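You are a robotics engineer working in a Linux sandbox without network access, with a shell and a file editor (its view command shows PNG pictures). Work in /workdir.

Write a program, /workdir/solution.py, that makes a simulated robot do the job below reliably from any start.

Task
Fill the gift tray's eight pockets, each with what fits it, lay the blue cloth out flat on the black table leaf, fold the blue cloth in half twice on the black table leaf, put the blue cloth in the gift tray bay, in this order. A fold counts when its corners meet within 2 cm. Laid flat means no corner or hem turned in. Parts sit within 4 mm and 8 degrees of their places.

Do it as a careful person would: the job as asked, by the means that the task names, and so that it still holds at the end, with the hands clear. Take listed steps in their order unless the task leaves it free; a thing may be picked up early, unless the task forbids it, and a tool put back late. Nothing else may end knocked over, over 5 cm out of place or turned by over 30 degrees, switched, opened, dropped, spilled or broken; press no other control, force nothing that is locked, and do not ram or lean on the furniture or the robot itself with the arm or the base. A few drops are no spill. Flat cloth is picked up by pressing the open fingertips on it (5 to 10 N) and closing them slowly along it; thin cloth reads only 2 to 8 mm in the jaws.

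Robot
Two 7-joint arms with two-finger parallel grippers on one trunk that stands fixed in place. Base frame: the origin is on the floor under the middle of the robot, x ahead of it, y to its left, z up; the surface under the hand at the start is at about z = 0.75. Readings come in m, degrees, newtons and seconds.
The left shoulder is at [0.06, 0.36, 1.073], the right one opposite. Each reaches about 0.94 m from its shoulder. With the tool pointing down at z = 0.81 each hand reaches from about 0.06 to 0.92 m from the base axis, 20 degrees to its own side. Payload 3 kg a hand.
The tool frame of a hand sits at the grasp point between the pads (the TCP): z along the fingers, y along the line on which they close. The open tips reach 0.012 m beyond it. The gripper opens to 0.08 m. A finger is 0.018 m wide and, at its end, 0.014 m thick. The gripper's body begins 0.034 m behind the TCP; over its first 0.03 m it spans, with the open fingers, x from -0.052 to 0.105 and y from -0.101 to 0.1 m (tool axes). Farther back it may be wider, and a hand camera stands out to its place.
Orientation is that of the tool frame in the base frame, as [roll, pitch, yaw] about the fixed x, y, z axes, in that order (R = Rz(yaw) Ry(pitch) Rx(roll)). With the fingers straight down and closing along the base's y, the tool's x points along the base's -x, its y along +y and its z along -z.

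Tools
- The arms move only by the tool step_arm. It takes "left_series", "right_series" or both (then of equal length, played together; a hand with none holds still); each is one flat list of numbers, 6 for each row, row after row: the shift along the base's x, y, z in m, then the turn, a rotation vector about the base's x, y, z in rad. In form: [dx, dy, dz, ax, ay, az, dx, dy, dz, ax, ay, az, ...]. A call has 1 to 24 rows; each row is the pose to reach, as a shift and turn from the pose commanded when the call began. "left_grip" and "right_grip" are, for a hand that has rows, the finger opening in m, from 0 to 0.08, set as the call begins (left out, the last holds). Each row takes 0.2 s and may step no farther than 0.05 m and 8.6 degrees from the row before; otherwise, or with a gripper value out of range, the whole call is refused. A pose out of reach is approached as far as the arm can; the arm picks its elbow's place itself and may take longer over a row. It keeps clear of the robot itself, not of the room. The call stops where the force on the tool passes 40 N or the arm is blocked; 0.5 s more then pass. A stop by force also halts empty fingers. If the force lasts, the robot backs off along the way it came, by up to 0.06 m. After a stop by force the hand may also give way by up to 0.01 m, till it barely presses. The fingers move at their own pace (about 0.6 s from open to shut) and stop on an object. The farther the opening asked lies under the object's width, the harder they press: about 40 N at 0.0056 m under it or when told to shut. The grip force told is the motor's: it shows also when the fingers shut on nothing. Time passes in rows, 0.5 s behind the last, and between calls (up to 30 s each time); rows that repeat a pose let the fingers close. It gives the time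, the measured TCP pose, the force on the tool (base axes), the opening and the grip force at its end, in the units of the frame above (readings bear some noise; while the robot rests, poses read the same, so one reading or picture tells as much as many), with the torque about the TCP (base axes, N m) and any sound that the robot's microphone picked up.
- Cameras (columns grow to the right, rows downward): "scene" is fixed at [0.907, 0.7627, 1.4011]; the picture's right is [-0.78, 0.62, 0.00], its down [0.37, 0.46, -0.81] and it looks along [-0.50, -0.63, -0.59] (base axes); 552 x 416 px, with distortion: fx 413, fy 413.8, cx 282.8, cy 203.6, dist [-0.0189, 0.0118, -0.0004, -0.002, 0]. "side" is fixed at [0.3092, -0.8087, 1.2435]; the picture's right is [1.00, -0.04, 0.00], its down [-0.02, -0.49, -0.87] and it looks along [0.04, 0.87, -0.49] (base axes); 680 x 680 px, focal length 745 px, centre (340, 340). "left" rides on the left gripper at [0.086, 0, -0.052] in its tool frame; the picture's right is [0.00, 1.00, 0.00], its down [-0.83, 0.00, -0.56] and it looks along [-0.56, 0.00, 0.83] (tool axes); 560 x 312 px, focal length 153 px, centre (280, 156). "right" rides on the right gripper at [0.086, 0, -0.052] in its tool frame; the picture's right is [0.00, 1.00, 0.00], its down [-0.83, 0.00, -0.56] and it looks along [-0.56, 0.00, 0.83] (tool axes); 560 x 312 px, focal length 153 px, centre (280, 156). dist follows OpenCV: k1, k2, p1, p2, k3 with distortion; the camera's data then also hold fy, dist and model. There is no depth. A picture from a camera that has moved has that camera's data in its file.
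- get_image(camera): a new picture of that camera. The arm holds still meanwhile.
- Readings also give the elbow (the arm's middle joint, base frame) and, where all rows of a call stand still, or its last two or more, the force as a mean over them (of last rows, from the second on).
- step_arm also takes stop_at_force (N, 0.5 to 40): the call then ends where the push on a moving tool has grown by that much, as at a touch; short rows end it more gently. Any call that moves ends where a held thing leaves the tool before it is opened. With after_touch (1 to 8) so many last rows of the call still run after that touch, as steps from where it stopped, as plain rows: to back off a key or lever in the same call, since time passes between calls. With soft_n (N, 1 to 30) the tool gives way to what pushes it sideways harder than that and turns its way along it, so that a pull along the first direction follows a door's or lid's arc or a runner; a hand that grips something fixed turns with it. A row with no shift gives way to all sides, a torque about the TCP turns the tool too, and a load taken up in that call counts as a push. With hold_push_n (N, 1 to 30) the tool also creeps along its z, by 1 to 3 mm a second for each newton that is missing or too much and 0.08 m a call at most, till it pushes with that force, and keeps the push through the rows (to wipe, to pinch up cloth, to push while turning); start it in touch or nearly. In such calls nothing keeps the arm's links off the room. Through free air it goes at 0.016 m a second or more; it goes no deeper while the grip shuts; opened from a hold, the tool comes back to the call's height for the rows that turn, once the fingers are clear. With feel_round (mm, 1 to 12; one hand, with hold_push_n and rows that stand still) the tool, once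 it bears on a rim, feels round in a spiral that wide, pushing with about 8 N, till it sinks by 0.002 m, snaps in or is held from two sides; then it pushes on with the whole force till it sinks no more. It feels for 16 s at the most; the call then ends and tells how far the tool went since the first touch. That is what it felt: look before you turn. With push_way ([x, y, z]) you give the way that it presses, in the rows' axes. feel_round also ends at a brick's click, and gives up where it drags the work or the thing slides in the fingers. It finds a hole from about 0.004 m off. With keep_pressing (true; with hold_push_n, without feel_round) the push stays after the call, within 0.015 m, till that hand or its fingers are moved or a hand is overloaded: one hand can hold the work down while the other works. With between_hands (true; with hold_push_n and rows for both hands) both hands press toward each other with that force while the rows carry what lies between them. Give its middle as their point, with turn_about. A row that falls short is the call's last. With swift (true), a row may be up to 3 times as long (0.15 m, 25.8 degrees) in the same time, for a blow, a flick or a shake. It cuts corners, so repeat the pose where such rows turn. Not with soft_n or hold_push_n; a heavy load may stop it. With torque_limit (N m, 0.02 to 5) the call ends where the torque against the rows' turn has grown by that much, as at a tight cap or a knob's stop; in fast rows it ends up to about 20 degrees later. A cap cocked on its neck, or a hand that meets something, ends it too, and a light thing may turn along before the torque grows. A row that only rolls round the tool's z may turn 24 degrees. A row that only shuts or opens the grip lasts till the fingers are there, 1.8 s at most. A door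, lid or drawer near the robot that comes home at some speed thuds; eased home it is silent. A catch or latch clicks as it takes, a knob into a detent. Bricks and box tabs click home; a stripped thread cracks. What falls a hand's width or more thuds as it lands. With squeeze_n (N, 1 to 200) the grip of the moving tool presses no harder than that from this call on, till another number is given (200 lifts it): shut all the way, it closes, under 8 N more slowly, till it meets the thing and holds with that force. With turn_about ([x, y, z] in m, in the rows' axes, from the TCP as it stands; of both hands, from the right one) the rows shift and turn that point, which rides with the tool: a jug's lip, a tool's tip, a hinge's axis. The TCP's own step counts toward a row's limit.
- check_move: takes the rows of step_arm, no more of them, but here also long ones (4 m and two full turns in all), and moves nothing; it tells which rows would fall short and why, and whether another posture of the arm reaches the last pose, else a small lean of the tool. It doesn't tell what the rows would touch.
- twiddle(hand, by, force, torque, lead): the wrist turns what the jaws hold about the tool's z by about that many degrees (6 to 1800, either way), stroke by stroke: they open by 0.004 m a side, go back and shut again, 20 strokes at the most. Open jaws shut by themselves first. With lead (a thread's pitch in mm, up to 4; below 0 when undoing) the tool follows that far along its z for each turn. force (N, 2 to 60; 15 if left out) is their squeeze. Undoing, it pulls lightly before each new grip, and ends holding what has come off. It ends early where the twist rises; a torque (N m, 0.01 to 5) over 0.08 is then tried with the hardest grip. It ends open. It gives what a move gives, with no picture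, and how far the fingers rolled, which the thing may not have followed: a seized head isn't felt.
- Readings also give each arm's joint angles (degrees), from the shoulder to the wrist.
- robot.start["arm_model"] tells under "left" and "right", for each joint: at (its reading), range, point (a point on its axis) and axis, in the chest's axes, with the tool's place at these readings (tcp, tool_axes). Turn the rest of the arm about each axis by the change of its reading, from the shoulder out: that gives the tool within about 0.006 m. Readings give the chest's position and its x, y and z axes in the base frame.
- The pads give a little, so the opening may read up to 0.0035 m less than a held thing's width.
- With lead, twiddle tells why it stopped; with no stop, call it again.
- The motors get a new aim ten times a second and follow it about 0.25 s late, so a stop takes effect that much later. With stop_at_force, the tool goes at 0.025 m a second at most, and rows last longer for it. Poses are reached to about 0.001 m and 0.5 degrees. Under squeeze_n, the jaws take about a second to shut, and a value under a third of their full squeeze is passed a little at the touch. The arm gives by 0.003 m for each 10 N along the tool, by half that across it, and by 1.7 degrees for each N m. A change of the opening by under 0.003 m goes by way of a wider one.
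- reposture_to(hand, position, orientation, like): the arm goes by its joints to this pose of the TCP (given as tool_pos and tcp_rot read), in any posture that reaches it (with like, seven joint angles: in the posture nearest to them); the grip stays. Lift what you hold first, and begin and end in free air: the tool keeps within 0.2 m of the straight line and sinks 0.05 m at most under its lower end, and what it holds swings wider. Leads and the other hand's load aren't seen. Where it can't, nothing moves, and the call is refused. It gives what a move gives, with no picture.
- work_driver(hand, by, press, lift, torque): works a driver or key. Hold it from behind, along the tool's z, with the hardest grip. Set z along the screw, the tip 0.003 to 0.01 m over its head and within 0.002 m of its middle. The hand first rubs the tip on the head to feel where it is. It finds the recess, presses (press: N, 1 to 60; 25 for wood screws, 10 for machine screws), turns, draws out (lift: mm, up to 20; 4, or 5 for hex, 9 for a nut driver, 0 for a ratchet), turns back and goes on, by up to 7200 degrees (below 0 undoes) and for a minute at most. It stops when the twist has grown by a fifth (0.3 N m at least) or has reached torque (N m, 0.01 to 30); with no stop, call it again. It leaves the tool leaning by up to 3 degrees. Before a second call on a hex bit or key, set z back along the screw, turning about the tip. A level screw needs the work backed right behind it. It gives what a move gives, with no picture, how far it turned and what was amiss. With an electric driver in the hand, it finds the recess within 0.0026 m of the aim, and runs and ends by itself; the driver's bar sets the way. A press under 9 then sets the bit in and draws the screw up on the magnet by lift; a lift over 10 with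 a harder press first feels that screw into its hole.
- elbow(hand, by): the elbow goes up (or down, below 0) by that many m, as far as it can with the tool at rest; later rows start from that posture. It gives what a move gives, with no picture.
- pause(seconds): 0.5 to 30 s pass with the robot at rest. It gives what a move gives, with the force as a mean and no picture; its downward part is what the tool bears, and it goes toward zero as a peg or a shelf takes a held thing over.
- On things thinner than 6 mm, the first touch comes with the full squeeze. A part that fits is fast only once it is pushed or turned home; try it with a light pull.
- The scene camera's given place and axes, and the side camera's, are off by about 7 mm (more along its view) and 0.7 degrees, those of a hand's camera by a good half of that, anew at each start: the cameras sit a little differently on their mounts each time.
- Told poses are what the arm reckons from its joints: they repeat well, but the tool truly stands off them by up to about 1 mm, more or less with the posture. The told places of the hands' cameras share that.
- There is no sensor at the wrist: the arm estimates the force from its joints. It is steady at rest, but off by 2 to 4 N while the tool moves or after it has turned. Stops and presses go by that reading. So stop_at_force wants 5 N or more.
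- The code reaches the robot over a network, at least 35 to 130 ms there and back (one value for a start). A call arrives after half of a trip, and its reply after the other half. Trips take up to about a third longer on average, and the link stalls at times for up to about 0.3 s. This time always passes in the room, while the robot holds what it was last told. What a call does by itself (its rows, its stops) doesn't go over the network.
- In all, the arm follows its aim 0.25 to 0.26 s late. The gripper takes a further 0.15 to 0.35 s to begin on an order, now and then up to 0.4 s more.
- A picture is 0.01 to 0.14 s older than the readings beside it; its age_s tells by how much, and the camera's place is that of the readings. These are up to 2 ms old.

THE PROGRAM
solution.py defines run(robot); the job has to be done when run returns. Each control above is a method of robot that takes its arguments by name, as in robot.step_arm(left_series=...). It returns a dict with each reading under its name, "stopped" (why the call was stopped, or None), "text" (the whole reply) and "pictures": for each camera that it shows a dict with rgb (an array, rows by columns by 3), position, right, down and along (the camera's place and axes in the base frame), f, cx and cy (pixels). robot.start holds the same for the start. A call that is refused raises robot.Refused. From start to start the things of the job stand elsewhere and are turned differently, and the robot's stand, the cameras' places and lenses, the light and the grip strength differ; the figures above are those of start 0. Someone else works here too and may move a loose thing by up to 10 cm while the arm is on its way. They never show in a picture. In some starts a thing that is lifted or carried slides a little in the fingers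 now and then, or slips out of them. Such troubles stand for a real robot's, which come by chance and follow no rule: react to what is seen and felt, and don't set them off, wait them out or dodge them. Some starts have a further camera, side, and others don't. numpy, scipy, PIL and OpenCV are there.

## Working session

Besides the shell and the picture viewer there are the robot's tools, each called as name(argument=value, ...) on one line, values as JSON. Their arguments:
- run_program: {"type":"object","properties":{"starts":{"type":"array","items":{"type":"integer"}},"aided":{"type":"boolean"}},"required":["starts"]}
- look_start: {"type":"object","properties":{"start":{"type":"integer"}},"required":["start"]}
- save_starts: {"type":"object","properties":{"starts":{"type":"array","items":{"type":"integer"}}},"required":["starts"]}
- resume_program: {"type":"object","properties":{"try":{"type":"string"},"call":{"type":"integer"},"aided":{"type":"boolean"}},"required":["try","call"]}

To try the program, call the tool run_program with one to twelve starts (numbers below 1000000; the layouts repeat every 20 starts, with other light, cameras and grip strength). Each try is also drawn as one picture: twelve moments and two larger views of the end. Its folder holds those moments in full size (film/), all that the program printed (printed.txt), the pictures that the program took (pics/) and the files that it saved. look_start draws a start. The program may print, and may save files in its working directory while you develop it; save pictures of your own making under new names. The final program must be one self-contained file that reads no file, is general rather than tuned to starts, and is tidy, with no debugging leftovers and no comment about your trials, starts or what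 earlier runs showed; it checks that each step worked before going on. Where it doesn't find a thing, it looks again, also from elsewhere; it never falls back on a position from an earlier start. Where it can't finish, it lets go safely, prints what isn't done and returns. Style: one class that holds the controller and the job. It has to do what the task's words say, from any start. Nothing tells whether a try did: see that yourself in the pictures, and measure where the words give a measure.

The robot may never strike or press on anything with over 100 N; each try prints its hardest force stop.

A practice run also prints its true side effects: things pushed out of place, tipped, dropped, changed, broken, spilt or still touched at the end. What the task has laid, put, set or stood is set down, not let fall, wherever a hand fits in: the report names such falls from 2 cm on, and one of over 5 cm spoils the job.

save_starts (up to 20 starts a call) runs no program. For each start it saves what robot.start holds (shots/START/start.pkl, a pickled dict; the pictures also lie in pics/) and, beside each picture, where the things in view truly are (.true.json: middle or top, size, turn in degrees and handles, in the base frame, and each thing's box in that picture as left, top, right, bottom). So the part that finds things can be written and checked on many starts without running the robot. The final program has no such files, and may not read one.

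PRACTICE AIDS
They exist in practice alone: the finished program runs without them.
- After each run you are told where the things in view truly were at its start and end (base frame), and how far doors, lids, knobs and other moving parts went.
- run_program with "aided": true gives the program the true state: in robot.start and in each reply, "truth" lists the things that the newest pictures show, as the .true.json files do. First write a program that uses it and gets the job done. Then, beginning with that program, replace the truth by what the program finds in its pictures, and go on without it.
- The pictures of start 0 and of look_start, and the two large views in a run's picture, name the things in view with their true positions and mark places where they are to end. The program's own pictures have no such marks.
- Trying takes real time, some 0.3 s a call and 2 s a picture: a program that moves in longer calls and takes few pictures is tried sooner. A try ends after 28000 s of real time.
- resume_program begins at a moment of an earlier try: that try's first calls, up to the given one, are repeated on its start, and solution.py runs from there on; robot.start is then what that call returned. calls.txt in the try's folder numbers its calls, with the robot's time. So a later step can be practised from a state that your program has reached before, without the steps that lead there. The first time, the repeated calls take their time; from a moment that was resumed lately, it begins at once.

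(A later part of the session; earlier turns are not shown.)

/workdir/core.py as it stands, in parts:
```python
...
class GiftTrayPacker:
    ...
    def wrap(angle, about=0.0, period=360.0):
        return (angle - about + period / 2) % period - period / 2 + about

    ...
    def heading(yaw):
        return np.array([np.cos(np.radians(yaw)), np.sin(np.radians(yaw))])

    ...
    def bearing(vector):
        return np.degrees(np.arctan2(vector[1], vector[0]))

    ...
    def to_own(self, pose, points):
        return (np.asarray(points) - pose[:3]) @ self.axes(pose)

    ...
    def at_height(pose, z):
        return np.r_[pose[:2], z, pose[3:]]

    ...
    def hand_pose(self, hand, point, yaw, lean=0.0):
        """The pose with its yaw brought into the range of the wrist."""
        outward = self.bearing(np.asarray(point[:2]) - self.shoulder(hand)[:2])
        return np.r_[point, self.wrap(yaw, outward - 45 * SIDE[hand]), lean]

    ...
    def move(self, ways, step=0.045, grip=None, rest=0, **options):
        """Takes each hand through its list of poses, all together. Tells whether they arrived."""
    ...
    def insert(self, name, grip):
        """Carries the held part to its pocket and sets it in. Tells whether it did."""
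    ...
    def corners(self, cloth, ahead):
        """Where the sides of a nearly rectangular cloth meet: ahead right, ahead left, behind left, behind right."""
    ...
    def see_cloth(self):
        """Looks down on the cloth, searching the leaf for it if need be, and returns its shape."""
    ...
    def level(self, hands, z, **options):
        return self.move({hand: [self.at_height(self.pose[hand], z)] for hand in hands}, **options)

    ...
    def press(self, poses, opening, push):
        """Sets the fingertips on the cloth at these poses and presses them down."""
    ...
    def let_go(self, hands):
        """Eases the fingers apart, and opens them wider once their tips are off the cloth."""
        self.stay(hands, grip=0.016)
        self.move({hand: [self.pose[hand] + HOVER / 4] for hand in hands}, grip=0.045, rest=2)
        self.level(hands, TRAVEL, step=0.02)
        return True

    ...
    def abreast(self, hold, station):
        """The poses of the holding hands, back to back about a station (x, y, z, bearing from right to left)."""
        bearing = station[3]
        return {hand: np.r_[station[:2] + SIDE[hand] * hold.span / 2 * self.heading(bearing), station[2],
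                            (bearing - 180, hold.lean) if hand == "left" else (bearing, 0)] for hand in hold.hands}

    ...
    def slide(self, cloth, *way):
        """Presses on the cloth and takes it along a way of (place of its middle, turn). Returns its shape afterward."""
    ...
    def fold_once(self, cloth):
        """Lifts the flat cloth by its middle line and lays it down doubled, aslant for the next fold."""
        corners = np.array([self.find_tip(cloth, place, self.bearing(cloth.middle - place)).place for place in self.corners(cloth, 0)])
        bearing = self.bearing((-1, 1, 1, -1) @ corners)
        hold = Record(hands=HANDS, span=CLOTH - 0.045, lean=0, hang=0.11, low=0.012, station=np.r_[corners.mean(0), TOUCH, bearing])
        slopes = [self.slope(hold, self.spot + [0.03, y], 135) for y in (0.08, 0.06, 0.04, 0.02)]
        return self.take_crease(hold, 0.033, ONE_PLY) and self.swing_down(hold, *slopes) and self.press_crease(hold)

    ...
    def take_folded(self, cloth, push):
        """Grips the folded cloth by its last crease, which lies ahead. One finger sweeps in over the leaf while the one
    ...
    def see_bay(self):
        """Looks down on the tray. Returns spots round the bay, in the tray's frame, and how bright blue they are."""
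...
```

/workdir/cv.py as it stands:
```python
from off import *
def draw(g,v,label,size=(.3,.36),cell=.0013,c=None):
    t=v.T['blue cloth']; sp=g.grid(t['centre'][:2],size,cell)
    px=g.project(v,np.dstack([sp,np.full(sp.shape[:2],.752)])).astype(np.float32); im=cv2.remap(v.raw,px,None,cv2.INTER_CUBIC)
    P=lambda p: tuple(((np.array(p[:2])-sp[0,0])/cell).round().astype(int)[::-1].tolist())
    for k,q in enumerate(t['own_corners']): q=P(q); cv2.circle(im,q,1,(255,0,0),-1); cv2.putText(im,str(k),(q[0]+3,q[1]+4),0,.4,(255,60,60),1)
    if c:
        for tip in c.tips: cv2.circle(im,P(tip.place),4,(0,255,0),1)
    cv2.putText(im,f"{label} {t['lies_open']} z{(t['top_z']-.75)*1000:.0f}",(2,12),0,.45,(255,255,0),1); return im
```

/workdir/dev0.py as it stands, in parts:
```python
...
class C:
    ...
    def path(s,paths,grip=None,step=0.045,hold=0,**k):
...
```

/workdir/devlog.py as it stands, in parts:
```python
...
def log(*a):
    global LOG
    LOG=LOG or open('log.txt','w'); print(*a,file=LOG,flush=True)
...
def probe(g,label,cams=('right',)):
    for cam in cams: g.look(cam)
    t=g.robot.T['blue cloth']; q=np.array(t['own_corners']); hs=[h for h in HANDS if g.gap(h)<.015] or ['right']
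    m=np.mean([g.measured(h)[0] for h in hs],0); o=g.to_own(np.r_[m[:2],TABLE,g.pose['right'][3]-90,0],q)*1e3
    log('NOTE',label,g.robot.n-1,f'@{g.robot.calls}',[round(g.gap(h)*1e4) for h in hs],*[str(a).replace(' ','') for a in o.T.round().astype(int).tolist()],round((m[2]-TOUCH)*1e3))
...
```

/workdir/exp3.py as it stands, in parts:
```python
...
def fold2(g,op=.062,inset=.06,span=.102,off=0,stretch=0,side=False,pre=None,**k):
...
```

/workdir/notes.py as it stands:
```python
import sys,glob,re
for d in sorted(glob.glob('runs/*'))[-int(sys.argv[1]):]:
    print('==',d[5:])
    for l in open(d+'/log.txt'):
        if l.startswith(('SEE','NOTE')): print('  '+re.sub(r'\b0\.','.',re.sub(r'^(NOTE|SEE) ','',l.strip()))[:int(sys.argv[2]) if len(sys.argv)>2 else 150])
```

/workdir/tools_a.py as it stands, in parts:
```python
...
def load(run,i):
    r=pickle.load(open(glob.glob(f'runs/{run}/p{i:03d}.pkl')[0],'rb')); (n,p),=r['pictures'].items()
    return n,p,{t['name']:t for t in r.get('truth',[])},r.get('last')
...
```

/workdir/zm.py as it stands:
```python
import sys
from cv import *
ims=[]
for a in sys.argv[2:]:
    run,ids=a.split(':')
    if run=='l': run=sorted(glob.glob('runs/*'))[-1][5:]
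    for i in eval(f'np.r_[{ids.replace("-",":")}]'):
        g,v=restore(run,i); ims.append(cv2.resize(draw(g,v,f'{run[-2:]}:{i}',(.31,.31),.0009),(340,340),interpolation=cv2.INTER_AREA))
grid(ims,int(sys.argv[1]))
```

resume_program(try="063_start93", call=325, aided=true)

```text
start 93: the program ran to its end; ended at 603 s after 30 calls; force stops 0; side effects: none; picture: runs/075_start93/film.png
truly, at the start (base frame, m): gift tray middle [0.389, -0.384, 0.758], turned 1.0 degrees; cleaner bottle middle [0.463, 0.269, 0.763], turned 117.0 degrees; mini driver middle [0.296, 0.027, 0.758], turned -112.0 degrees; lens brush middle [0.401, 0.373, 0.759], turned 124.0 degrees; gel pot middle [0.299, -0.118, 0.761], turned 81.0 degrees; pad pot middle [0.316, 0.337, 0.76], turned -139.0 degrees; screw vial middle [0.495, 0.407, 0.763], turned -118.0 degrees; hook box middle [0.543, 0.061, 0.759], turned -176.0 degrees; wax cube middle [0.585, 0.358, 0.761], turned -19.0 degrees; blue cloth middle [0.467, -0.064, 0.764], its own corners [[0.42, 0.026, 0.758], [0.46, -0.061, 0.752], [0.563, -0.162, 0.751], [0.494, 0.028, 0.755]], 36% lying open; black table leaf top [0.418, 0.0, 0.75], turned -90.0 degrees; gift tray bay top [0.388, -0.325, 0.753], turned 1.0 degrees; box near end wall middle [0.646, 0.166, 0.806], turned to 3.0 degrees (shut 0.0, open 90.0); corner tab middle [0.654, 0.212, 0.805], turned to 0.0 degrees (shut 0.0, open 90.0); box near end wall middle [0.645, 0.164, 0.803], turned to 0.0 degrees (shut 0.0, open 90.0); corner tab middle [0.653, 0.21, 0.803], turned to 0.0 degrees (shut 0.0, open 90.0)
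truly, at the end (base frame, m): gift tray middle [0.389, -0.385, 0.758], turned 2.0 degrees; cleaner bottle middle [0.356, -0.46, 0.767], turned 2.0 degrees; mini driver middle [0.349, -0.423, 0.762], turned -179.0 degrees; lens brush middle [0.441, -0.42, 0.763], turned 1.0 degrees; gel pot middle [0.454, -0.464, 0.765], turned 158.0 degrees; pad pot middle [0.416, -0.499, 0.764], turned -153.0 degrees; screw vial middle [0.461, -0.504, 0.767], turned -130.0 degrees; hook box middle [0.329, -0.503, 0.763], turned -179.0 degrees; wax cube middle [0.374, -0.502, 0.765], turned 2.0 degrees; blue cloth middle [0.424, -0.052, 0.753], its own corners [[0.346, -0.094, 0.751], [0.363, -0.107, 0.751], [0.374, -0.116, 0.753], [0.372, -0.11, 0.752]], 27% lying open; black table leaf top [0.418, 0.0, 0.75], turned -90.0 degrees; gift tray bay top [0.388, -0.326, 0.753], turned 2.0 degrees; left temple arm middle [0.65, -0.159, 0.779], turned to -0.0 degrees (shut 85.0, open 0.0); corner tab middle [0.641, 0.119, 0.807], turned to 5.0 degrees (shut 0.0, open 90.0); corner tab middle [0.641, 0.117, 0.804], turned to 0.0 degrees (shut 0.0, open 90.0); box near end wall middle [0.645, 0.164, 0.803], turned to 0.0 degrees (shut 0.0, open 90.0)
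truly, parts that move: box near end wall turns from 0 (shut) to 90 (open) degrees: 3 at the start, 3 to 3 on the way, 3 at the end; corner tab turns from 0 (shut) to 90 (open) degrees: 0 at the start, 0 to 5 on the way, 5 at the end; box near end wall turns from 0 (shut) to 90 (open) degrees: 0 at the start, 0 to 0 on the way, 0 at the end; corner tab turns from 0 (shut) to 90 (open) degrees: 0 at the start, 0 to 0 on the way, 0 at the end; left temple arm turns from 85 (shut) to 0 (open) degrees: -0 at the start, -0 to -0 on the way, -0 at the end; box near end wall turns from 0 (shut) to 90 (open) degrees: 0 at the start, 0 to 0 on the way, 0 at the end; right temple arm turns from 88 (shut) to 0 (open) degrees: 0 at the start, 0 to 0 on the way, 0 at the end
```

resume_program(try="063_start93", call=325, aided=true)

```text
start 93: the program ran to its end; ended at 603 s after 31 calls; force stops 0; side effects: none; picture: runs/076_start93/film.png
truly, at the start (base frame, m): gift tray middle [0.389, -0.384, 0.758], turned 1.0 degrees; cleaner bottle middle [0.463, 0.269, 0.763], turned 117.0 degrees; mini driver middle [0.296, 0.027, 0.758], turned -112.0 degrees; lens brush middle [0.401, 0.373, 0.759], turned 124.0 degrees; gel pot middle [0.299, -0.118, 0.761], turned 81.0 degrees; pad pot middle [0.316, 0.337, 0.76], turned -139.0 degrees; screw vial middle [0.495, 0.407, 0.763], turned -118.0 degrees; hook box middle [0.543, 0.061, 0.759], turned -176.0 degrees; wax cube middle [0.585, 0.358, 0.761], turned -19.0 degrees; blue cloth middle [0.467, -0.064, 0.764], its own corners [[0.42, 0.026, 0.758], [0.46, -0.061, 0.752], [0.563, -0.162, 0.751], [0.494, 0.028, 0.755]], 36% lying open; black table leaf top [0.418, 0.0, 0.75], turned -90.0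 degrees; gift tray bay top [0.388, -0.325, 0.753], turned 1.0 degrees; box near end wall middle [0.646, 0.166, 0.806], turned to 3.0 degrees (shut 0.0, open 90.0); corner tab middle [0.654, 0.212, 0.805], turned to 0.0 degrees (shut 0.0, open 90.0); box near end wall middle [0.645, 0.164, 0.803], turned to 0.0 degrees (shut 0.0, open 90.0); corner tab middle [0.653, 0.21, 0.803], turned to 0.0 degrees (shut 0.0, open 90.0)
truly, at the end (base frame, m): gift tray middle [0.389, -0.385, 0.758], turned 2.0 degrees; cleaner bottle middle [0.356, -0.46, 0.767], turned 2.0 degrees; mini driver middle [0.349, -0.423, 0.762], turned -179.0 degrees; lens brush middle [0.441, -0.42, 0.763], turned 1.0 degrees; gel pot middle [0.454, -0.464, 0.765], turned 158.0 degrees; pad pot middle [0.416, -0.499, 0.764], turned -153.0 degrees; screw vial middle [0.461, -0.504, 0.767], turned -130.0 degrees; hook box middle [0.329, -0.503, 0.763], turned -179.0 degrees; wax cube middle [0.374, -0.502, 0.765], turned 2.0 degrees; blue cloth middle [0.433, -0.051, 0.755], its own corners [[0.364, -0.103, 0.751], [0.373, -0.108, 0.752], [0.38, -0.108, 0.751], [0.378, -0.104, 0.751]], 25% lying open; black table leaf top [0.418, 0.0, 0.75], turned -90.0 degrees; gift tray bay top [0.388, -0.326, 0.753], turned 2.0 degrees; left temple arm middle [0.65, -0.159, 0.779], turned to -0.0 degrees (shut 85.0, open 0.0); corner tab middle [0.641, 0.119, 0.807], turned to 5.0 degrees (shut 0.0, open 90.0); corner tab middle [0.641, 0.117, 0.804], turned to 0.0 degrees (shut 0.0, open 90.0); box near end wall middle [0.645, 0.164, 0.803], turned to 0.0 degrees (shut 0.0, open 90.0)
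truly, parts that move: box near end wall turns from 0 (shut) to 90 (open) degrees: 3 at the start, 3 to 3 on the way, 3 at the end; corner tab turns from 0 (shut) to 90 (open) degrees: 0 at the start, 0 to 5 on the way, 5 at the end; box near end wall turns from 0 (shut) to 90 (open) degrees: 0 at the start, 0 to 0 on the way, 0 at the end; corner tab turns from 0 (shut) to 90 (open) degrees: 0 at the start, 0 to 0 on the way, 0 at the end; left temple arm turns from 85 (shut) to 0 (open) degrees: -0 at the start, -0 to -0 on the way, -0 at the end; box near end wall turns from 0 (shut) to 90 (open) degrees: 0 at the start, 0 to 0 on the way, 0 at the end; right temple arm turns from 88 (shut) to 0 (open) degrees: 0 at the start, 0 to 0 on the way, 0 at the end
```

```bash
cd /workdir; python3 notes.py 3 | grep -v STRIP
```

```text
== 074_start93
  063_start93 fold2(g,f=20,s1=30)
  gaps [.0028, .0028]
  pinched 1 @12 [26, 28] [-110,-91,94,93] [-49,-57,-62,-59] [1,1,1,1] 1
  hang 2 @15 [26, 28] [-4,-3,11,4] [-36,-43,-63,-58] [31,56,56,53] 149
  landed 3 @19 [26, 29] [-117,-98,-91,-95] [-37,-54,-59,-53] [1,3,3,2] 8
  5 ? @29 .27 .27 [130,143] .91 z15 s [-17,2,10,6] t [13,-3,-8,-2] z [1,3,3,2] MAX 34
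== 075_start93
  063_start93 fold2(g,f=7,s1=200)
  gaps [.0032, .0025]
  pinched 1 @13 [28, 28] [-111,-95,95,94] [-49,-56,-63,-59] [1,1,1,1] 1
  hang 2 @16 [28, 28] [-9,-12,12,5] [-36,-57,-62,-57] [29,54,55,52] 149
  landed 3 @20 [28, 28] [-114,-97,-86,-88] [-45,-57,-66,-61] [1,1,3,2] 8
  5 ? @30 .27 .28 [134,141] .92 z13 s [-18,-1,10,8] t [13,0,-9,-3] z [1,1,3,2] MAX 36
== 076_start93
  063_start93 fold2(g,f=14,s1=200,op=.08,s2=200)
  gaps [.0036, .0038]
  pinched 1 @14 [35, 38] [-94,-83,86,81] [-55,-57,-61,-59] [1,2,1,1] 1
  hang 2 @17 [28, 38] [-3,-7,13,6] [-51,-57,-63,-59] [52,66,67,66] 149
  landed 3 @21 [26, 40] [-96,-88,-80,-82] [-50,-54,-57,-53] [1,3,1,2] 8
  5 SQUARE @31 .25 .25 [126,127] .97 z28 s [-10,-1,6,4] t [3,-2,-2,2] z [1,2,1,1] MAX 17
```

```bash
cd /workdir; cat > tmp/d1.py <<'E'
import sys; sys.path.insert(0,'/workdir')
import glob,pickle,numpy as np,re
for d in sorted(glob.glob('runs/06[13]*')):
    out=[]
    for l in open(d+'/log.txt'):
        if l.startswith('NOTE hem'): out.append('D')
        if l.startswith('NOTE iron'): out.append('i')
        if l.startswith('NOTE fold_once'): break
        if l.startswith('SEE'):
            i=int(l.split()[1]); p=pickle.load(open(f'{d}/p{i:03d}.pkl','rb')); t=[t for t in p['truth'] if t['name']=='blue cloth'][0]
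            if t['lies_open']>.88:
                q=np.array(t['own_corners'])*1e3; out.append(f"{np.linalg.norm(q[0]-q[2]):.0f}/{np.linalg.norm(q[1]-q[3]):.0f}")
    print(d[-2:],i,' '.join(out))
E
python3 tmp/d1.py; python3 zm.py 4 063_start93:80,84 063_start94:89,93 063_start95:81,85 063_start96:86,90
```

```text
80 118 D D D D D 340/310 339/308 i 344/314 343/318 i 344/333
81 101 D D D 337/322 341/318 i 344/329 345/331 i 345/332
82 88 D D 342/341
83 319 D D i 345/338
84 84 D D 333/322 335/324 i 340/331 338/331 i 342/336
85 79 D 340/328 i 346/335
86 116 D D i i 334/320 i 339/335
87 116 D D 328/323 328/321 i 337/332 337/330 i 339/337
88 85 D D 306/333 i 337/327 341/326 i 342/333
89 95 D D D D D D D D D D D
90 103 D D D D D i 340/339
91 195 D D 342/334
89 111 D D D D D D D 335/334 338/329 i 341/336 341/333 i 342/332 339/333 i 341/334 D 342/332
92 111 
93 80 D 331/324 339/326 i 346/334
94 89 D 341/326 i 349/333
95 81 D i 338/329 345/328 i 349/338
96 86 D D 346/342
97 78 D D D 341/331 i 337/332 339/334 i 340/337
98 101 D D 313/339 310/337 i 340/338
```

View /workdir/tmp/a.png

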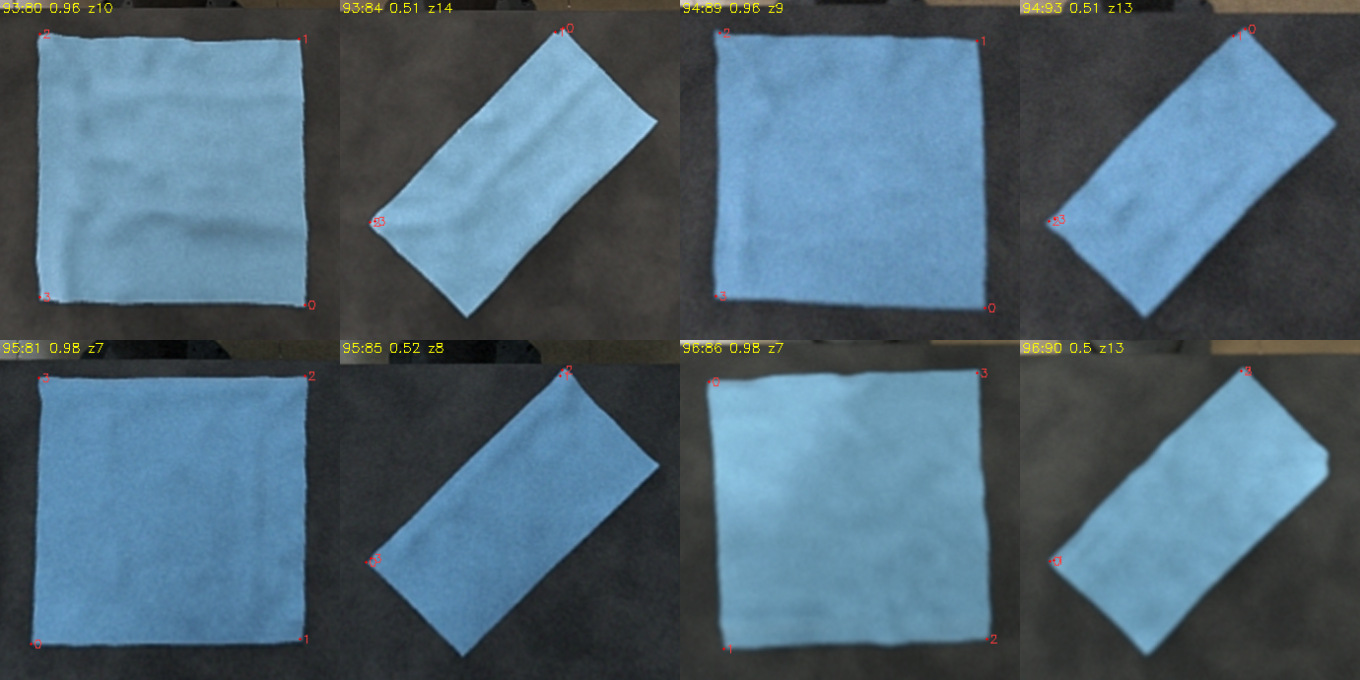

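```bash
cd /workdir; cat >> exp3.py <<'E'
def see(g,label=''):
    c=g.see_cloth(); diag(g,c); return c
def diag(g,c):
    q=c.Q*1e3; k=g.corners(c,0)*1e3
    log('NOTE diag',*[round(np.linalg.norm(a[i]-a[i+2])) for a in(q,k) for i in(0,1)])
def diron(g,c,k,inset=.035):
    turn=g.wrap(180-g.bearing(c.Q[k]-c.middle)); out=np.array([g.leaf[0]-LEAF[0]/2+inset,g.spot[1]+.04])
    S=g.spot+CLEAR
    if abs(turn)>45: c=g.slide(c,(S,0),(S,turn)); turn=g.wrap(180-g.bearing(c.Q[k]-c.middle))
    c=g.slide(c,(S,turn),(out,turn),(out,turn),(out,turn),(S,turn)); diag(g,c); return c
def square_up(g,c):
    turn=g.wrap(-c.yaw,0,90); c=g.slide(c,(g.spot+CLEAR,turn),(g.spot+[.01,0],turn)); diag(g,c); return c
def pull(g,c,i,j,f=7,a=.05,b=.01):
    if c.Q[i,1]<c.Q[j,1]: i,j=j,i
    d=c.Q[i]-c.Q[j]; L=np.linalg.norm(d)
    h=Record(hands=HANDS,span=L-2*a,lean=0,station=np.r_[(c.Q[i]+c.Q[j])/2,TOUCH,g.bearing(d)])
    ok=g.press(g.abreast(h,h.station),.02,f); h.span=L-2*b
    g.move({k:[g.at_height(p,g.pose[k][2])] for k,p in g.abreast(h,h.station).items()},step=.004,hold_push_n=f); g.level(HANDS,TRAVEL,step=.02)
    log('NOTE pull',ok); return see(g)
E
cat > tmp/queue.txt <<'E'
063_start93 c=see(g); c=pull(g,c,1,3); c=diron(g,c,1); c=diron(g,c,3); c=diron(g,c,1); c=square_up(g,c); g.fold_once(c); fold2(g,op=.064)
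E
```

```text
(no output)
```

resume_program(try="063_start93", call=304, aided=true)

```text
start 93: the program ran to its end; ended at 744 s after 107 calls; force stops 0; side effects: none; picture: runs/077_start93/film.png
truly, at the start (base frame, m): gift tray middle [0.389, -0.384, 0.758], turned 1.0 degrees; cleaner bottle middle [0.463, 0.269, 0.763], turned 117.0 degrees; mini driver middle [0.296, 0.027, 0.758], turned -112.0 degrees; lens brush middle [0.401, 0.373, 0.759], turned 124.0 degrees; gel pot middle [0.299, -0.118, 0.761], turned 81.0 degrees; pad pot middle [0.316, 0.337, 0.76], turned -139.0 degrees; screw vial middle [0.495, 0.407, 0.763], turned -118.0 degrees; hook box middle [0.543, 0.061, 0.759], turned -176.0 degrees; wax cube middle [0.585, 0.358, 0.761], turned -19.0 degrees; blue cloth middle [0.467, -0.064, 0.764], its own corners [[0.42, 0.026, 0.758], [0.46, -0.061, 0.752], [0.563, -0.162, 0.751], [0.494, 0.028, 0.755]], 36% lying open; black table leaf top [0.418, 0.0, 0.75], turned -90.0 degrees; gift tray bay top [0.388, -0.325, 0.753], turned 1.0 degrees; box near end wall middle [0.646, 0.166, 0.806], turned to 3.0 degrees (shut 0.0, open 90.0); corner tab middle [0.654, 0.212, 0.805], turned to 0.0 degrees (shut 0.0, open 90.0); box near end wall middle [0.645, 0.164, 0.803], turned to 0.0 degrees (shut 0.0, open 90.0); corner tab middle [0.653, 0.21, 0.803], turned to 0.0 degrees (shut 0.0, open 90.0)
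truly, at the end (base frame, m): gift tray middle [0.389, -0.385, 0.758], turned 2.0 degrees; cleaner bottle middle [0.356, -0.46, 0.767], turned 2.0 degrees; mini driver middle [0.349, -0.423, 0.762], turned -179.0 degrees; lens brush middle [0.441, -0.42, 0.763], turned 1.0 degrees; gel pot middle [0.454, -0.464, 0.765], turned 158.0 degrees; pad pot middle [0.416, -0.499, 0.764], turned -153.0 degrees; screw vial middle [0.461, -0.504, 0.767], turned -130.0 degrees; hook box middle [0.329, -0.503, 0.763], turned -179.0 degrees; wax cube middle [0.374, -0.502, 0.765], turned 2.0 degrees; blue cloth middle [0.44, -0.05, 0.757], its own corners [[0.359, -0.103, 0.751], [0.36, -0.103, 0.752], [0.433, -0.107, 0.751], [0.372, -0.058, 0.751]], 26% lying open; black table leaf top [0.418, 0.0, 0.75], turned -90.0 degrees; gift tray bay top [0.388, -0.326, 0.753], turned 2.0 degrees; left temple arm middle [0.65, -0.159, 0.779], turned to -0.0 degrees (shut 85.0, open 0.0); corner tab middle [0.641, 0.119, 0.807], turned to 5.0 degrees (shut 0.0, open 90.0); corner tab middle [0.641, 0.117, 0.804], turned to 0.0 degrees (shut 0.0, open 90.0); box near end wall middle [0.645, 0.164, 0.803], turned to 0.0 degrees (shut 0.0, open 90.0)
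truly, parts that move: box near end wall turns from 0 (shut) to 90 (open) degrees: 3 at the start, 3 to 3 on the way, 3 at the end; corner tab turns from 0 (shut) to 90 (open) degrees: 0 at the start, 0 to 5 on the way, 5 at the end; box near end wall turns from 0 (shut) to 90 (open) degrees: 0 at the start, 0 to 0 on the way, 0 at the end; corner tab turns from 0 (shut) to 90 (open) degrees: 0 at the start, 0 to 0 on the way, 0 at the end; lid ear turns from 0 (shut) to 90 (open) degrees: 0 at the start, 0 to 0 on the way, 0 at the end; lid ear turns from 0 (shut) to 90 (open) degrees: 0 at the start, 0 to 0 on the way, 0 at the end; lid ear turns from 0 (shut) to 90 (open) degrees: 90 at the start, 90 to 90 on the way, 90 at the end; corner tab turns from 0 (shut) to 90 (open) degrees: 0 at the start, 0 to 90 on the way, 0 at the end
```

```bash
cd /workdir; python3 notes.py 1 110
```

```text
== 077_start93
  063_start93 c=see(g); c=pull(g,c,1,3); c=diron(g,c,1); c=diron(g,c,3); c=diron(g,c,1); c=square_up(g,c); g.fol
  0 FLAT @4 .96 .95 [246,250] .96 z10 [243,237,240,242] 2:.9 3:1.2 0:.2 1:.2
  diag 346 334 340 346
  pull True
  1 ? @12 .86 .85 [235,266] .85 z7 [233,230,232,236] 2:.3 3:.7 0:.0 1:.0
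  diag 308 349 356 293
  2 ? @21 .88 .87 [238,261] .87 z9 [238,229,233,236] 2:.9 3:2.7 0:.0 1:.2
  diag 313 348 300 356
  3 ? @30 .85 .84 [225,259] .9 z17 [240,223,236,221] 0:.0 1:.4 2:.6 3:1.1
  4 ? @38 .87 .86 [234,253] .9 z17 [238,230,228,231] 0:.0 1:1.4 2:1.2 3:.8
  diag 317 338 342 311
  5 ? @48 .82 .81 [220,251] .92 z23 [242,212,233,219] 2:1.2 3:1.1 0:.0 1:.0
  6 ? @56 .86 .85 [237,247] .9 z21 [234,236,236,217] 2:.5 3:.9 0:.0 1:.0
  diag 318 333 334 315
  7 ? @65 .87 .86 [239,249] .9 z20 [221,238,239,229] 2:.3 3:1.2 0:.0 1:.4
  diag 323 333 333 321
  fold_once
  8 ? @81 .47 .46 [135,246] .87 z22 s [-51,-56,-56,-51] t [123,124,-121,-121] z [1,2,1,1]
  gaps [.0025, .0032]
  pinched 9 @90 [25, 29] [-96,-96,91,96] [-51,-52,-53,-48] [1,1,1,1] 1
  hang 10 @93 [25, 29] [-2,-9,13,10] [-54,-48,-56,-50] [50,53,55,51] 148
  landed 11 @97 [25, 29] [-99,-98,-25,-88] [-54,-54,-57,-9] [1,2,1,1] 6
  13 ? @107 .26 .26 [133,144] .84 z30 [1,73,78,47] 1:.0 -:4.9 -:.0
```

```bash
cd /workdir; python3 zm.py 4 077:0,1,2,4,6,7,8,13
```

```text
(no output)
```

View /workdir/tmp/a.png

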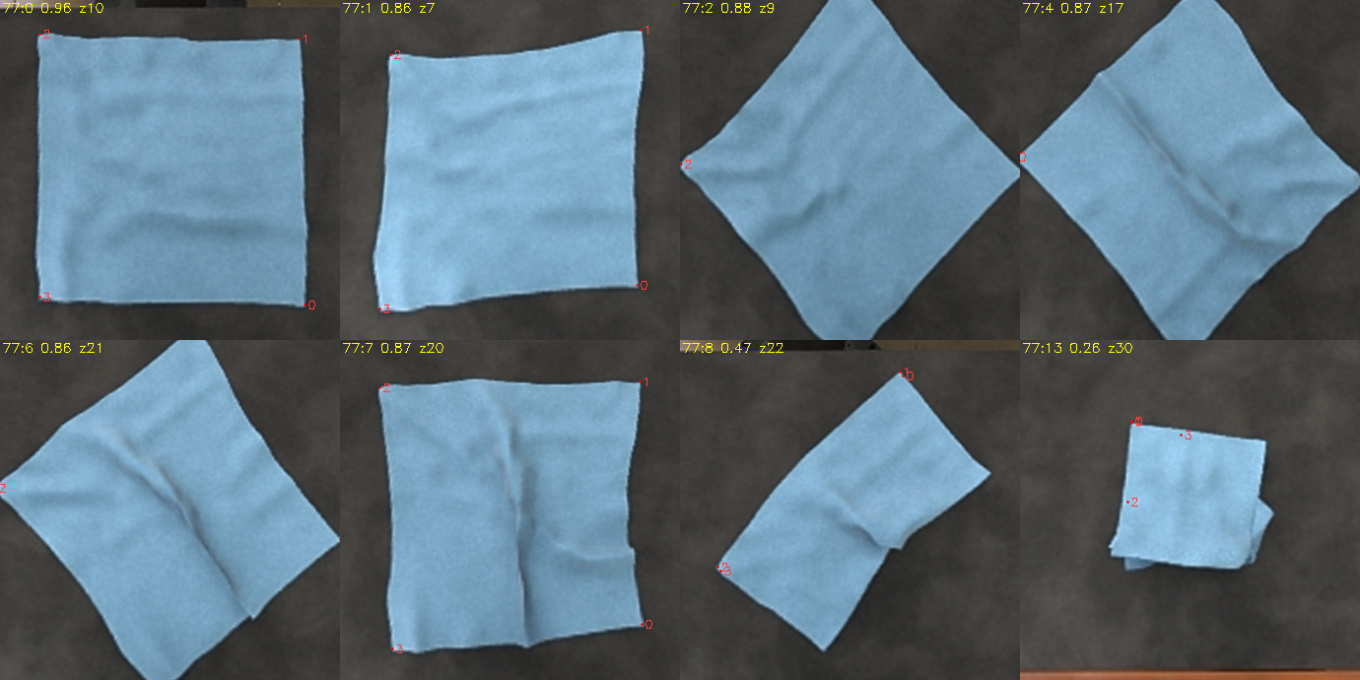

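```bash
cd /workdir; cat > tmp/d2.py <<'E'
import sys; sys.path.insert(0,'/workdir')
import glob,pickle,numpy as np,re
def Q(d,i):
    p=pickle.load(open(f'{d}/p{i:03d}.pkl','rb')); return np.array([t for t in p['truth'] if t['name']=='blue cloth'][0]['own_corners'])*1e3
for d in sorted(glob.glob('runs/06[13]*')):
    L=[l.strip() for l in open(d+'/log.txt') if l.startswith(('SEE','NOTE'))]
    k=next((i for i,l in enumerate(L) if 'fold_once' in l),None)
    if k is None: continue
    q=Q(d,int(L[k-1].split()[1])); o=[d[-2:],f"{np.linalg.norm(q[0]-q[2])-np.linalg.norm(q[1]-q[3]):.0f}"]
    for l in L[k:k+9]:
        m=re.findall(r'\[[-\d,]+\]',l)
        if 'pinched' in l or 'landed' in l: s,t=eval(m[-3]),eval(m[-2]); o.append(l[5]+(str(t) if abs(t[0])>100 else str(s)).replace(' ',''))
        elif 'MAX' in l: o.append(l.split()[-1])
    print(*o)
E
python3 tmp/d2.py
```

```text
80 11 p[122,118,-122,-123] l[119,120,-120,-128] p[-96,-95,92,103] 40
81 14 p[124,-122,-131,115] l[122,-124,-131,116] p[-94,95,105,-93] l[-95,-92,-107,-101] 19
82 1 p[122,121,-124,-124] l[123,121,-123,-122] p[-97,-91,98,99] l[-99,-87,-92,-85]
83 7 p[-123,120,126,-121] l[-125,118,125,-121] p[102,-94,-95,97] l[-101,-91,-94,-83] 21
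84 6 p[-126,-117,124,120] l[-123,-114,125,121] p[92,84,-93,-94] l[-97,-79,-97,-98] 22
85 11 p[125,118,-128,-121] l[125,119,-127,-123] p[-94,-87,99,97] l[-100,-88,-91,-98] 14
86 4 p[120,-119,-124,121] l[116,-120,-118,126] p[-79,98,97,-90] l[-79,-80,-92,-92] 21
87 1 p[-123,121,126,-118] l[-125,122,124,-119] p[103,-95,-94,94] l[-105,-95,-94,-89] 20
88 9 p[-126,117,122,-118] l[-127,118,119,-119] p[103,-96,-90,92] l[-103,-104,-94,-88] 20
90 1 p[-125,-120,122,119] l[-124,-119,124,118] p[96,94,-100,-92] l[-84,-90,-97,-86] 15
91 8 p[124,117,-125,-120] l[119,118,-120,-125] p[-93,-91,93,101] l[-92,-79,-85,-104] 26
93 11 p[126,118,-127,-118] l[125,117,-126,-121] p[-106,-94,94,93]
94 16 p[132,117,-124,-116] l[130,119,-123,-116] p[-101,-87,97,97]
95 11 p[-129,119,125,-122] l[-126,119,125,-121] p[102,-95,-95,94]
96 4 p[-127,-124,121,119] l[-127,-123,121,119] p[95,93,-105,-95]
97 3 p[123,122,-124,-117] l[126,118,-126,-119] p[-103,-93,94,95]
98 2 p[-127,-126,117,119] l[-127,-85,117,118] p[93,54,-95,-94]
```

```bash
cd /workdir; cat > tmp/queue.txt <<'E'
063_start93 c=see(g); c=pull(g,c,1,3,f=5,a=.045,b=.041); g.fold_once(c); fold2(g,op=.064)
063_start93 c=see(g); c=pull(g,c,1,3,f=5,a=.045,b=.039); g.fold_once(c); fold2(g,op=.08,f=10,s1=30)
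E
```

```text
(no output)
```

resume_program(try="063_start93", call=304, aided=true)

```text
start 93: the program ran to its end; ended at 625 s after 56 calls; force stops 0; side effects: none; picture: runs/078_start93/film.png
truly, at the start (base frame, m): gift tray middle [0.389, -0.384, 0.758], turned 1.0 degrees; cleaner bottle middle [0.463, 0.269, 0.763], turned 117.0 degrees; mini driver middle [0.296, 0.027, 0.758], turned -112.0 degrees; lens brush middle [0.401, 0.373, 0.759], turned 124.0 degrees; gel pot middle [0.299, -0.118, 0.761], turned 81.0 degrees; pad pot middle [0.316, 0.337, 0.76], turned -139.0 degrees; screw vial middle [0.495, 0.407, 0.763], turned -118.0 degrees; hook box middle [0.543, 0.061, 0.759], turned -176.0 degrees; wax cube middle [0.585, 0.358, 0.761], turned -19.0 degrees; blue cloth middle [0.467, -0.064, 0.764], its own corners [[0.42, 0.026, 0.758], [0.46, -0.061, 0.752], [0.563, -0.162, 0.751], [0.494, 0.028, 0.755]], 36% lying open; black table leaf top [0.418, 0.0, 0.75], turned -90.0 degrees; gift tray bay top [0.388, -0.325, 0.753], turned 1.0 degrees; box near end wall middle [0.646, 0.166, 0.806], turned to 3.0 degrees (shut 0.0, open 90.0); corner tab middle [0.654, 0.212, 0.805], turned to 0.0 degrees (shut 0.0, open 90.0); box near end wall middle [0.645, 0.164, 0.803], turned to 0.0 degrees (shut 0.0, open 90.0); corner tab middle [0.653, 0.21, 0.803], turned to 0.0 degrees (shut 0.0, open 90.0)
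truly, at the end (base frame, m): gift tray middle [0.389, -0.385, 0.758], turned 2.0 degrees; cleaner bottle middle [0.356, -0.46, 0.767], turned 2.0 degrees; mini driver middle [0.349, -0.423, 0.762], turned -179.0 degrees; lens brush middle [0.441, -0.42, 0.763], turned 1.0 degrees; gel pot middle [0.454, -0.464, 0.765], turned 158.0 degrees; pad pot middle [0.416, -0.499, 0.764], turned -153.0 degrees; screw vial middle [0.461, -0.504, 0.767], turned -130.0 degrees; hook box middle [0.329, -0.503, 0.763], turned -179.0 degrees; wax cube middle [0.374, -0.502, 0.765], turned 2.0 degrees; blue cloth middle [0.425, -0.054, 0.753], its own corners [[0.352, -0.104, 0.751], [0.377, -0.119, 0.754], [0.377, -0.119, 0.752], [0.377, -0.117, 0.753]], 28% lying open; black table leaf top [0.418, 0.0, 0.75], turned -90.0 degrees; gift tray bay top [0.388, -0.326, 0.753], turned 2.0 degrees; left temple arm middle [0.65, -0.159, 0.779], turned to -0.0 degrees (shut 85.0, open 0.0); corner tab middle [0.641, 0.119, 0.807], turned to 5.0 degrees (shut 0.0, open 90.0); corner tab middle [0.641, 0.117, 0.804], turned to 0.0 degrees (shut 0.0, open 90.0); box near end wall middle [0.645, 0.164, 0.803], turned to 0.0 degrees (shut 0.0, open 90.0)
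truly, parts that move: box near end wall turns from 0 (shut) to 90 (open) degrees: 3 at the start, 3 to 3 on the way, 3 at the end; corner tab turns from 0 (shut) to 90 (open) degrees: 0 at the start, 0 to 5 on the way, 5 at the end; box near end wall turns from 0 (shut) to 90 (open) degrees: 0 at the start, 0 to 0 on the way, 0 at the end; corner tab turns from 0 (shut) to 90 (open) degrees: 0 at the start, 0 to 0 on the way, 0 at the end; left temple arm turns from 85 (shut) to 0 (open) degrees: -0 at the start, -0 to -0 on the way, -0 at the end; box near end wall turns from 0 (shut) to 90 (open) degrees: 0 at the start, 0 to 0 on the way, 0 at the end; right temple arm turns from 88 (shut) to 0 (open) degrees: 0 at the start, 0 to 0 on the way, 0 at the end
```

resume_program(try="063_start93", call=304, aided=true)

```text
start 93: the program ran to its end; ended at 632 s after 57 calls; force stops 0; side effects: none; picture: runs/079_start93/film.png
truly, at the start (base frame, m): gift tray middle [0.389, -0.384, 0.758], turned 1.0 degrees; cleaner bottle middle [0.463, 0.269, 0.763], turned 117.0 degrees; mini driver middle [0.296, 0.027, 0.758], turned -112.0 degrees; lens brush middle [0.401, 0.373, 0.759], turned 124.0 degrees; gel pot middle [0.299, -0.118, 0.761], turned 81.0 degrees; pad pot middle [0.316, 0.337, 0.76], turned -139.0 degrees; screw vial middle [0.495, 0.407, 0.763], turned -118.0 degrees; hook box middle [0.543, 0.061, 0.759], turned -176.0 degrees; wax cube middle [0.585, 0.358, 0.761], turned -19.0 degrees; blue cloth middle [0.467, -0.064, 0.764], its own corners [[0.42, 0.026, 0.758], [0.46, -0.061, 0.752], [0.563, -0.162, 0.751], [0.494, 0.028, 0.755]], 36% lying open; black table leaf top [0.418, 0.0, 0.75], turned -90.0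 degrees; gift tray bay top [0.388, -0.325, 0.753], turned 1.0 degrees; box near end wall middle [0.646, 0.166, 0.806], turned to 3.0 degrees (shut 0.0, open 90.0); corner tab middle [0.654, 0.212, 0.805], turned to 0.0 degrees (shut 0.0, open 90.0); box near end wall middle [0.645, 0.164, 0.803], turned to 0.0 degrees (shut 0.0, open 90.0); corner tab middle [0.653, 0.21, 0.803], turned to 0.0 degrees (shut 0.0, open 90.0)
truly, at the end (base frame, m): gift tray middle [0.389, -0.385, 0.758], turned 2.0 degrees; cleaner bottle middle [0.356, -0.46, 0.767], turned 2.0 degrees; mini driver middle [0.349, -0.423, 0.762], turned -179.0 degrees; lens brush middle [0.441, -0.42, 0.763], turned 1.0 degrees; gel pot middle [0.454, -0.464, 0.765], turned 158.0 degrees; pad pot middle [0.416, -0.499, 0.764], turned -153.0 degrees; screw vial middle [0.461, -0.504, 0.767], turned -130.0 degrees; hook box middle [0.329, -0.503, 0.763], turned -179.0 degrees; wax cube middle [0.374, -0.502, 0.765], turned 2.0 degrees; blue cloth middle [0.43, -0.051, 0.755], its own corners [[0.361, -0.1, 0.751], [0.369, -0.106, 0.752], [0.381, -0.112, 0.753], [0.38, -0.11, 0.753]], 24% lying open; black table leaf top [0.418, 0.0, 0.75], turned -90.0 degrees; gift tray bay top [0.388, -0.326, 0.753], turned 2.0 degrees; left temple arm middle [0.65, -0.159, 0.779], turned to -0.0 degrees (shut 85.0, open 0.0); corner tab middle [0.641, 0.119, 0.807], turned to 5.0 degrees (shut 0.0, open 90.0); corner tab middle [0.641, 0.117, 0.804], turned to 0.0 degrees (shut 0.0, open 90.0); box near end wall middle [0.645, 0.164, 0.803], turned to 0.0 degrees (shut 0.0, open 90.0)
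truly, parts that move: box near end wall turns from 0 (shut) to 90 (open) degrees: 3 at the start, 3 to 3 on the way, 3 at the end; corner tab turns from 0 (shut) to 90 (open) degrees: 0 at the start, 0 to 5 on the way, 5 at the end; box near end wall turns from 0 (shut) to 90 (open) degrees: 0 at the start, 0 to 0 on the way, 0 at the end; corner tab turns from 0 (shut) to 90 (open) degrees: 0 at the start, 0 to 0 on the way, 0 at the end; left temple arm turns from 85 (shut) to 0 (open) degrees: -0 at the start, -0 to -0 on the way, -0 at the end; box near end wall turns from 0 (shut) to 90 (open) degrees: 0 at the start, 0 to 0 on the way, 0 at the end; right temple arm turns from 88 (shut) to 0 (open) degrees: 0 at the start, 0 to 0 on the way, 0 at the end
```

```bash
cd /workdir; python3 notes.py 2 110
```

```text
== 078_start93
  063_start93 c=see(g); c=pull(g,c,1,3,f=5,a=.045,b=.041); g.fold_once(c); fold2(g,op=.064)
  0 FLAT @4 .96 .95 [246,250] .96 z10 [243,237,240,242] 2:1.1 3:1.1 0:.1 1:.7
  diag 346 334 340 346
  pull True
  1 FLAT @12 .98 .97 [248,249] .98 z7 [247,242,242,245] 2:1.0 3:.8 0:.0 1:1.1
  diag 349 342 346 347
  fold_once
  2 STRIP @30 .51 .5 [127,252] .98 z11 s [-61,-64,-62,-60] t [126,119,-123,-121] z [1,1,1,1]
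  gaps [.0028, .0091]
  pinched 3 @39 [28, 49] [-111,-90,99,98] [-49,-59,-58,-56] [1,1,1,1] 2
  hang 4 @42 [28, 29] [1,-9,11,8] [-47,-65,-65,-62] [34,65,56,55] 149
  landed 5 @46 [28, 30] [-107,-82,-83,-82] [-53,-69,-69,-67] [1,4,2,3] 8
  7 ? @56 .28 .27 [128,145] .92 z14 s [-19,6,6,6] t [11,-4,-4,-2] z [1,4,2,3] MAX 29
== 079_start93
  063_start93 c=see(g); c=pull(g,c,1,3,f=5,a=.045,b=.039); g.fold_once(c); fold2(g,op=.08,f=10,s1=30)
  0 FLAT @4 .96 .95 [246,250] .96 z10 [243,237,240,242] 2:1.1 3:1.1 0:.1 1:.7
  diag 346 334 340 346
  pull True
  1 FLAT @14 .99 .98 [249,250] .98 z6 [248,244,244,245] 2:1.1 3:.9 0:.2 1:.1
  diag 349 345 350 346
  fold_once
  2 STRIP @31 .51 .5 [127,252] .98 z9 s [-61,-63,-63,-60] t [125,121,-123,-121] z [1,1,1,1]
  gaps [.0034, .0043]
  pinched 3 @40 [34, 43] [-90,-84,84,84] [-58,-60,-61,-59] [1,1,1,1] 1
  hang 4 @43 [34, 43] [3,-11,12,7] [-50,-60,-62,-60] [50,65,66,65] 148
  landed 5 @47 [34, 44] [-98,-88,-79,-79] [-50,-58,-62,-60] [1,2,3,3] 6
  7 SQUARE @57 .24 .23 [120,132] .92 z31 s [-12,-4,8,7] t [7,1,-5,-3] z [1,2,3,3] MAX 23
```

```bash
cd /workdir; cat >> exp3.py <<'E'
def nudge(g,c,over=.006,more=0,f=5,pin=0,floor=0):
    k=np.linalg.norm(c.Q-np.median(c.Q,0),axis=1).argmax(); a=c.Q[k]; b=np.delete(c.Q,k,0).mean(0); d=b-a; L=np.linalg.norm(d); d/=L
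    ah=g.wrap(c.yaw,g.bearing(d),90); A=g.heading(ah); T=g.heading(ah+90); T=T*np.sign((c.middle-a)@T)
    op=pin or .002
    p=a+T*.006+A*(over-(.014+op/2 if not pin else -op/2))
    g.press({'right':g.hand_pose('right',np.r_[p,TOUCH+floor],g.wrap(ah+90,45,180))},op,f)
    v=d*(L+more)
    if not pin: g.go('right',g.pose['right']+np.r_[v,0,0,0],step=.004,hold_push_n=f)
    else:
        p0=g.pose['right'][:2].copy()
        for s in(.33,.67,1): g.go('right',np.r_[p0+s*(v-A*(v@A)/2),g.pose['right'][2:]],hold_push_n=f,grip=op-s*(v@A),squeeze_n=200)
    g.level(['right'],TRAVEL,step=.02); log('NOTE nudge',over,more,pin); return g.see_cloth()
def ship(g,c,push=0):
    h=g.take_folded(c,push); probe(g,'regrip'); ok=g.tow(h); probe(g,f'towed {ok}'); g.let_go(h.hands); return bay(g)
def bay(g):
    r=g.see_bay(); t=g.robot.T['blue cloth']; q=np.array(t['own_corners']); D=np.linalg.norm(q[:,None]-q,axis=2).max()
    o=(g.to_own(g.tray,q)-[0,BAY_Y,0])*1e3
    log('NOTE bay',g.robot.n-1,f'@{g.robot.calls}',*[str(a).replace(' ','') for a in o.T.round().astype(int).tolist()],'MAX',round(D*1e3),'top',round(t['top_z']*1e3-750)); return q
E
cat > tmp/queue.txt <<'E'
063_start93 c=fold2(g); c=nudge(g,c); ship(g,c)
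063_start93 c=fold2(g); c=nudge(g,c,pin=.07,over=.002); ship(g,c)
E
```

```text
(no output)
```

resume_program(try="063_start93", call=325, aided=true)

```text
start 93: the program ran to its end; ended at 645 s after 51 calls; force stops 0; side effects: none; picture: runs/080_start93/film.png
truly, at the start (base frame, m): gift tray middle [0.389, -0.384, 0.758], turned 1.0 degrees; cleaner bottle middle [0.463, 0.269, 0.763], turned 117.0 degrees; mini driver middle [0.296, 0.027, 0.758], turned -112.0 degrees; lens brush middle [0.401, 0.373, 0.759], turned 124.0 degrees; gel pot middle [0.299, -0.118, 0.761], turned 81.0 degrees; pad pot middle [0.316, 0.337, 0.76], turned -139.0 degrees; screw vial middle [0.495, 0.407, 0.763], turned -118.0 degrees; hook box middle [0.543, 0.061, 0.759], turned -176.0 degrees; wax cube middle [0.585, 0.358, 0.761], turned -19.0 degrees; blue cloth middle [0.467, -0.064, 0.764], its own corners [[0.42, 0.026, 0.758], [0.46, -0.061, 0.752], [0.563, -0.162, 0.751], [0.494, 0.028, 0.755]], 36% lying open; black table leaf top [0.418, 0.0, 0.75], turned -90.0 degrees; gift tray bay top [0.388, -0.325, 0.753], turned 1.0 degrees; box near end wall middle [0.646, 0.166, 0.806], turned to 3.0 degrees (shut 0.0, open 90.0); corner tab middle [0.654, 0.212, 0.805], turned to 0.0 degrees (shut 0.0, open 90.0); box near end wall middle [0.645, 0.164, 0.803], turned to 0.0 degrees (shut 0.0, open 90.0); corner tab middle [0.653, 0.21, 0.803], turned to 0.0 degrees (shut 0.0, open 90.0)
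truly, at the end (base frame, m): gift tray middle [0.389, -0.385, 0.758], turned 2.0 degrees; cleaner bottle middle [0.356, -0.46, 0.767], turned 2.0 degrees; mini driver middle [0.349, -0.423, 0.762], turned -179.0 degrees; lens brush middle [0.441, -0.42, 0.763], turned 1.0 degrees; gel pot middle [0.454, -0.464, 0.765], turned 158.0 degrees; pad pot middle [0.416, -0.499, 0.764], turned -153.0 degrees; screw vial middle [0.461, -0.504, 0.767], turned -130.0 degrees; hook box middle [0.329, -0.503, 0.763], turned -179.0 degrees; wax cube middle [0.374, -0.502, 0.765], turned 2.0 degrees; blue cloth middle [0.411, -0.055, 0.754], its own corners [[0.335, -0.105, 0.751], [0.363, -0.107, 0.753], [0.368, -0.124, 0.753], [0.361, -0.119, 0.752]], 27% lying open; black table leaf top [0.418, 0.0, 0.75], turned -90.0 degrees; gift tray bay top [0.388, -0.326, 0.753], turned 2.0 degrees; left temple arm middle [0.65, -0.159, 0.779], turned to -0.0 degrees (shut 85.0, open 0.0); corner tab middle [0.641, 0.117, 0.804], turned to 0.0 degrees (shut 0.0, open 90.0); corner tab middle [0.641, 0.119, 0.807], turned to 5.0 degrees (shut 0.0, open 90.0); box near end wall middle [0.645, 0.164, 0.803], turned to 0.0 degrees (shut 0.0, open 90.0)
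truly, parts that move: box near end wall turns from 0 (shut) to 90 (open) degrees: 3 at the start, 3 to 3 on the way, 3 at the end; corner tab turns from 0 (shut) to 90 (open) degrees: 0 at the start, 0 to 5 on the way, 5 at the end; box near end wall turns from 0 (shut) to 90 (open) degrees: 0 at the start, 0 to 0 on the way, 0 at the end; corner tab turns from 0 (shut) to 90 (open) degrees: 0 at the start, 0 to 0 on the way, 0 at the end; left temple arm turns from 85 (shut) to 0 (open) degrees: -0 at the start, -0 to -0 on the way, -0 at the end; box near end wall turns from 0 (shut) to 90 (open) degrees: 0 at the start, 0 to 0 on the way, 0 at the end; right temple arm turns from 88 (shut) to 0 (open) degrees: 0 at the start, 0 to 0 on the way, 0 at the end
EXC
```

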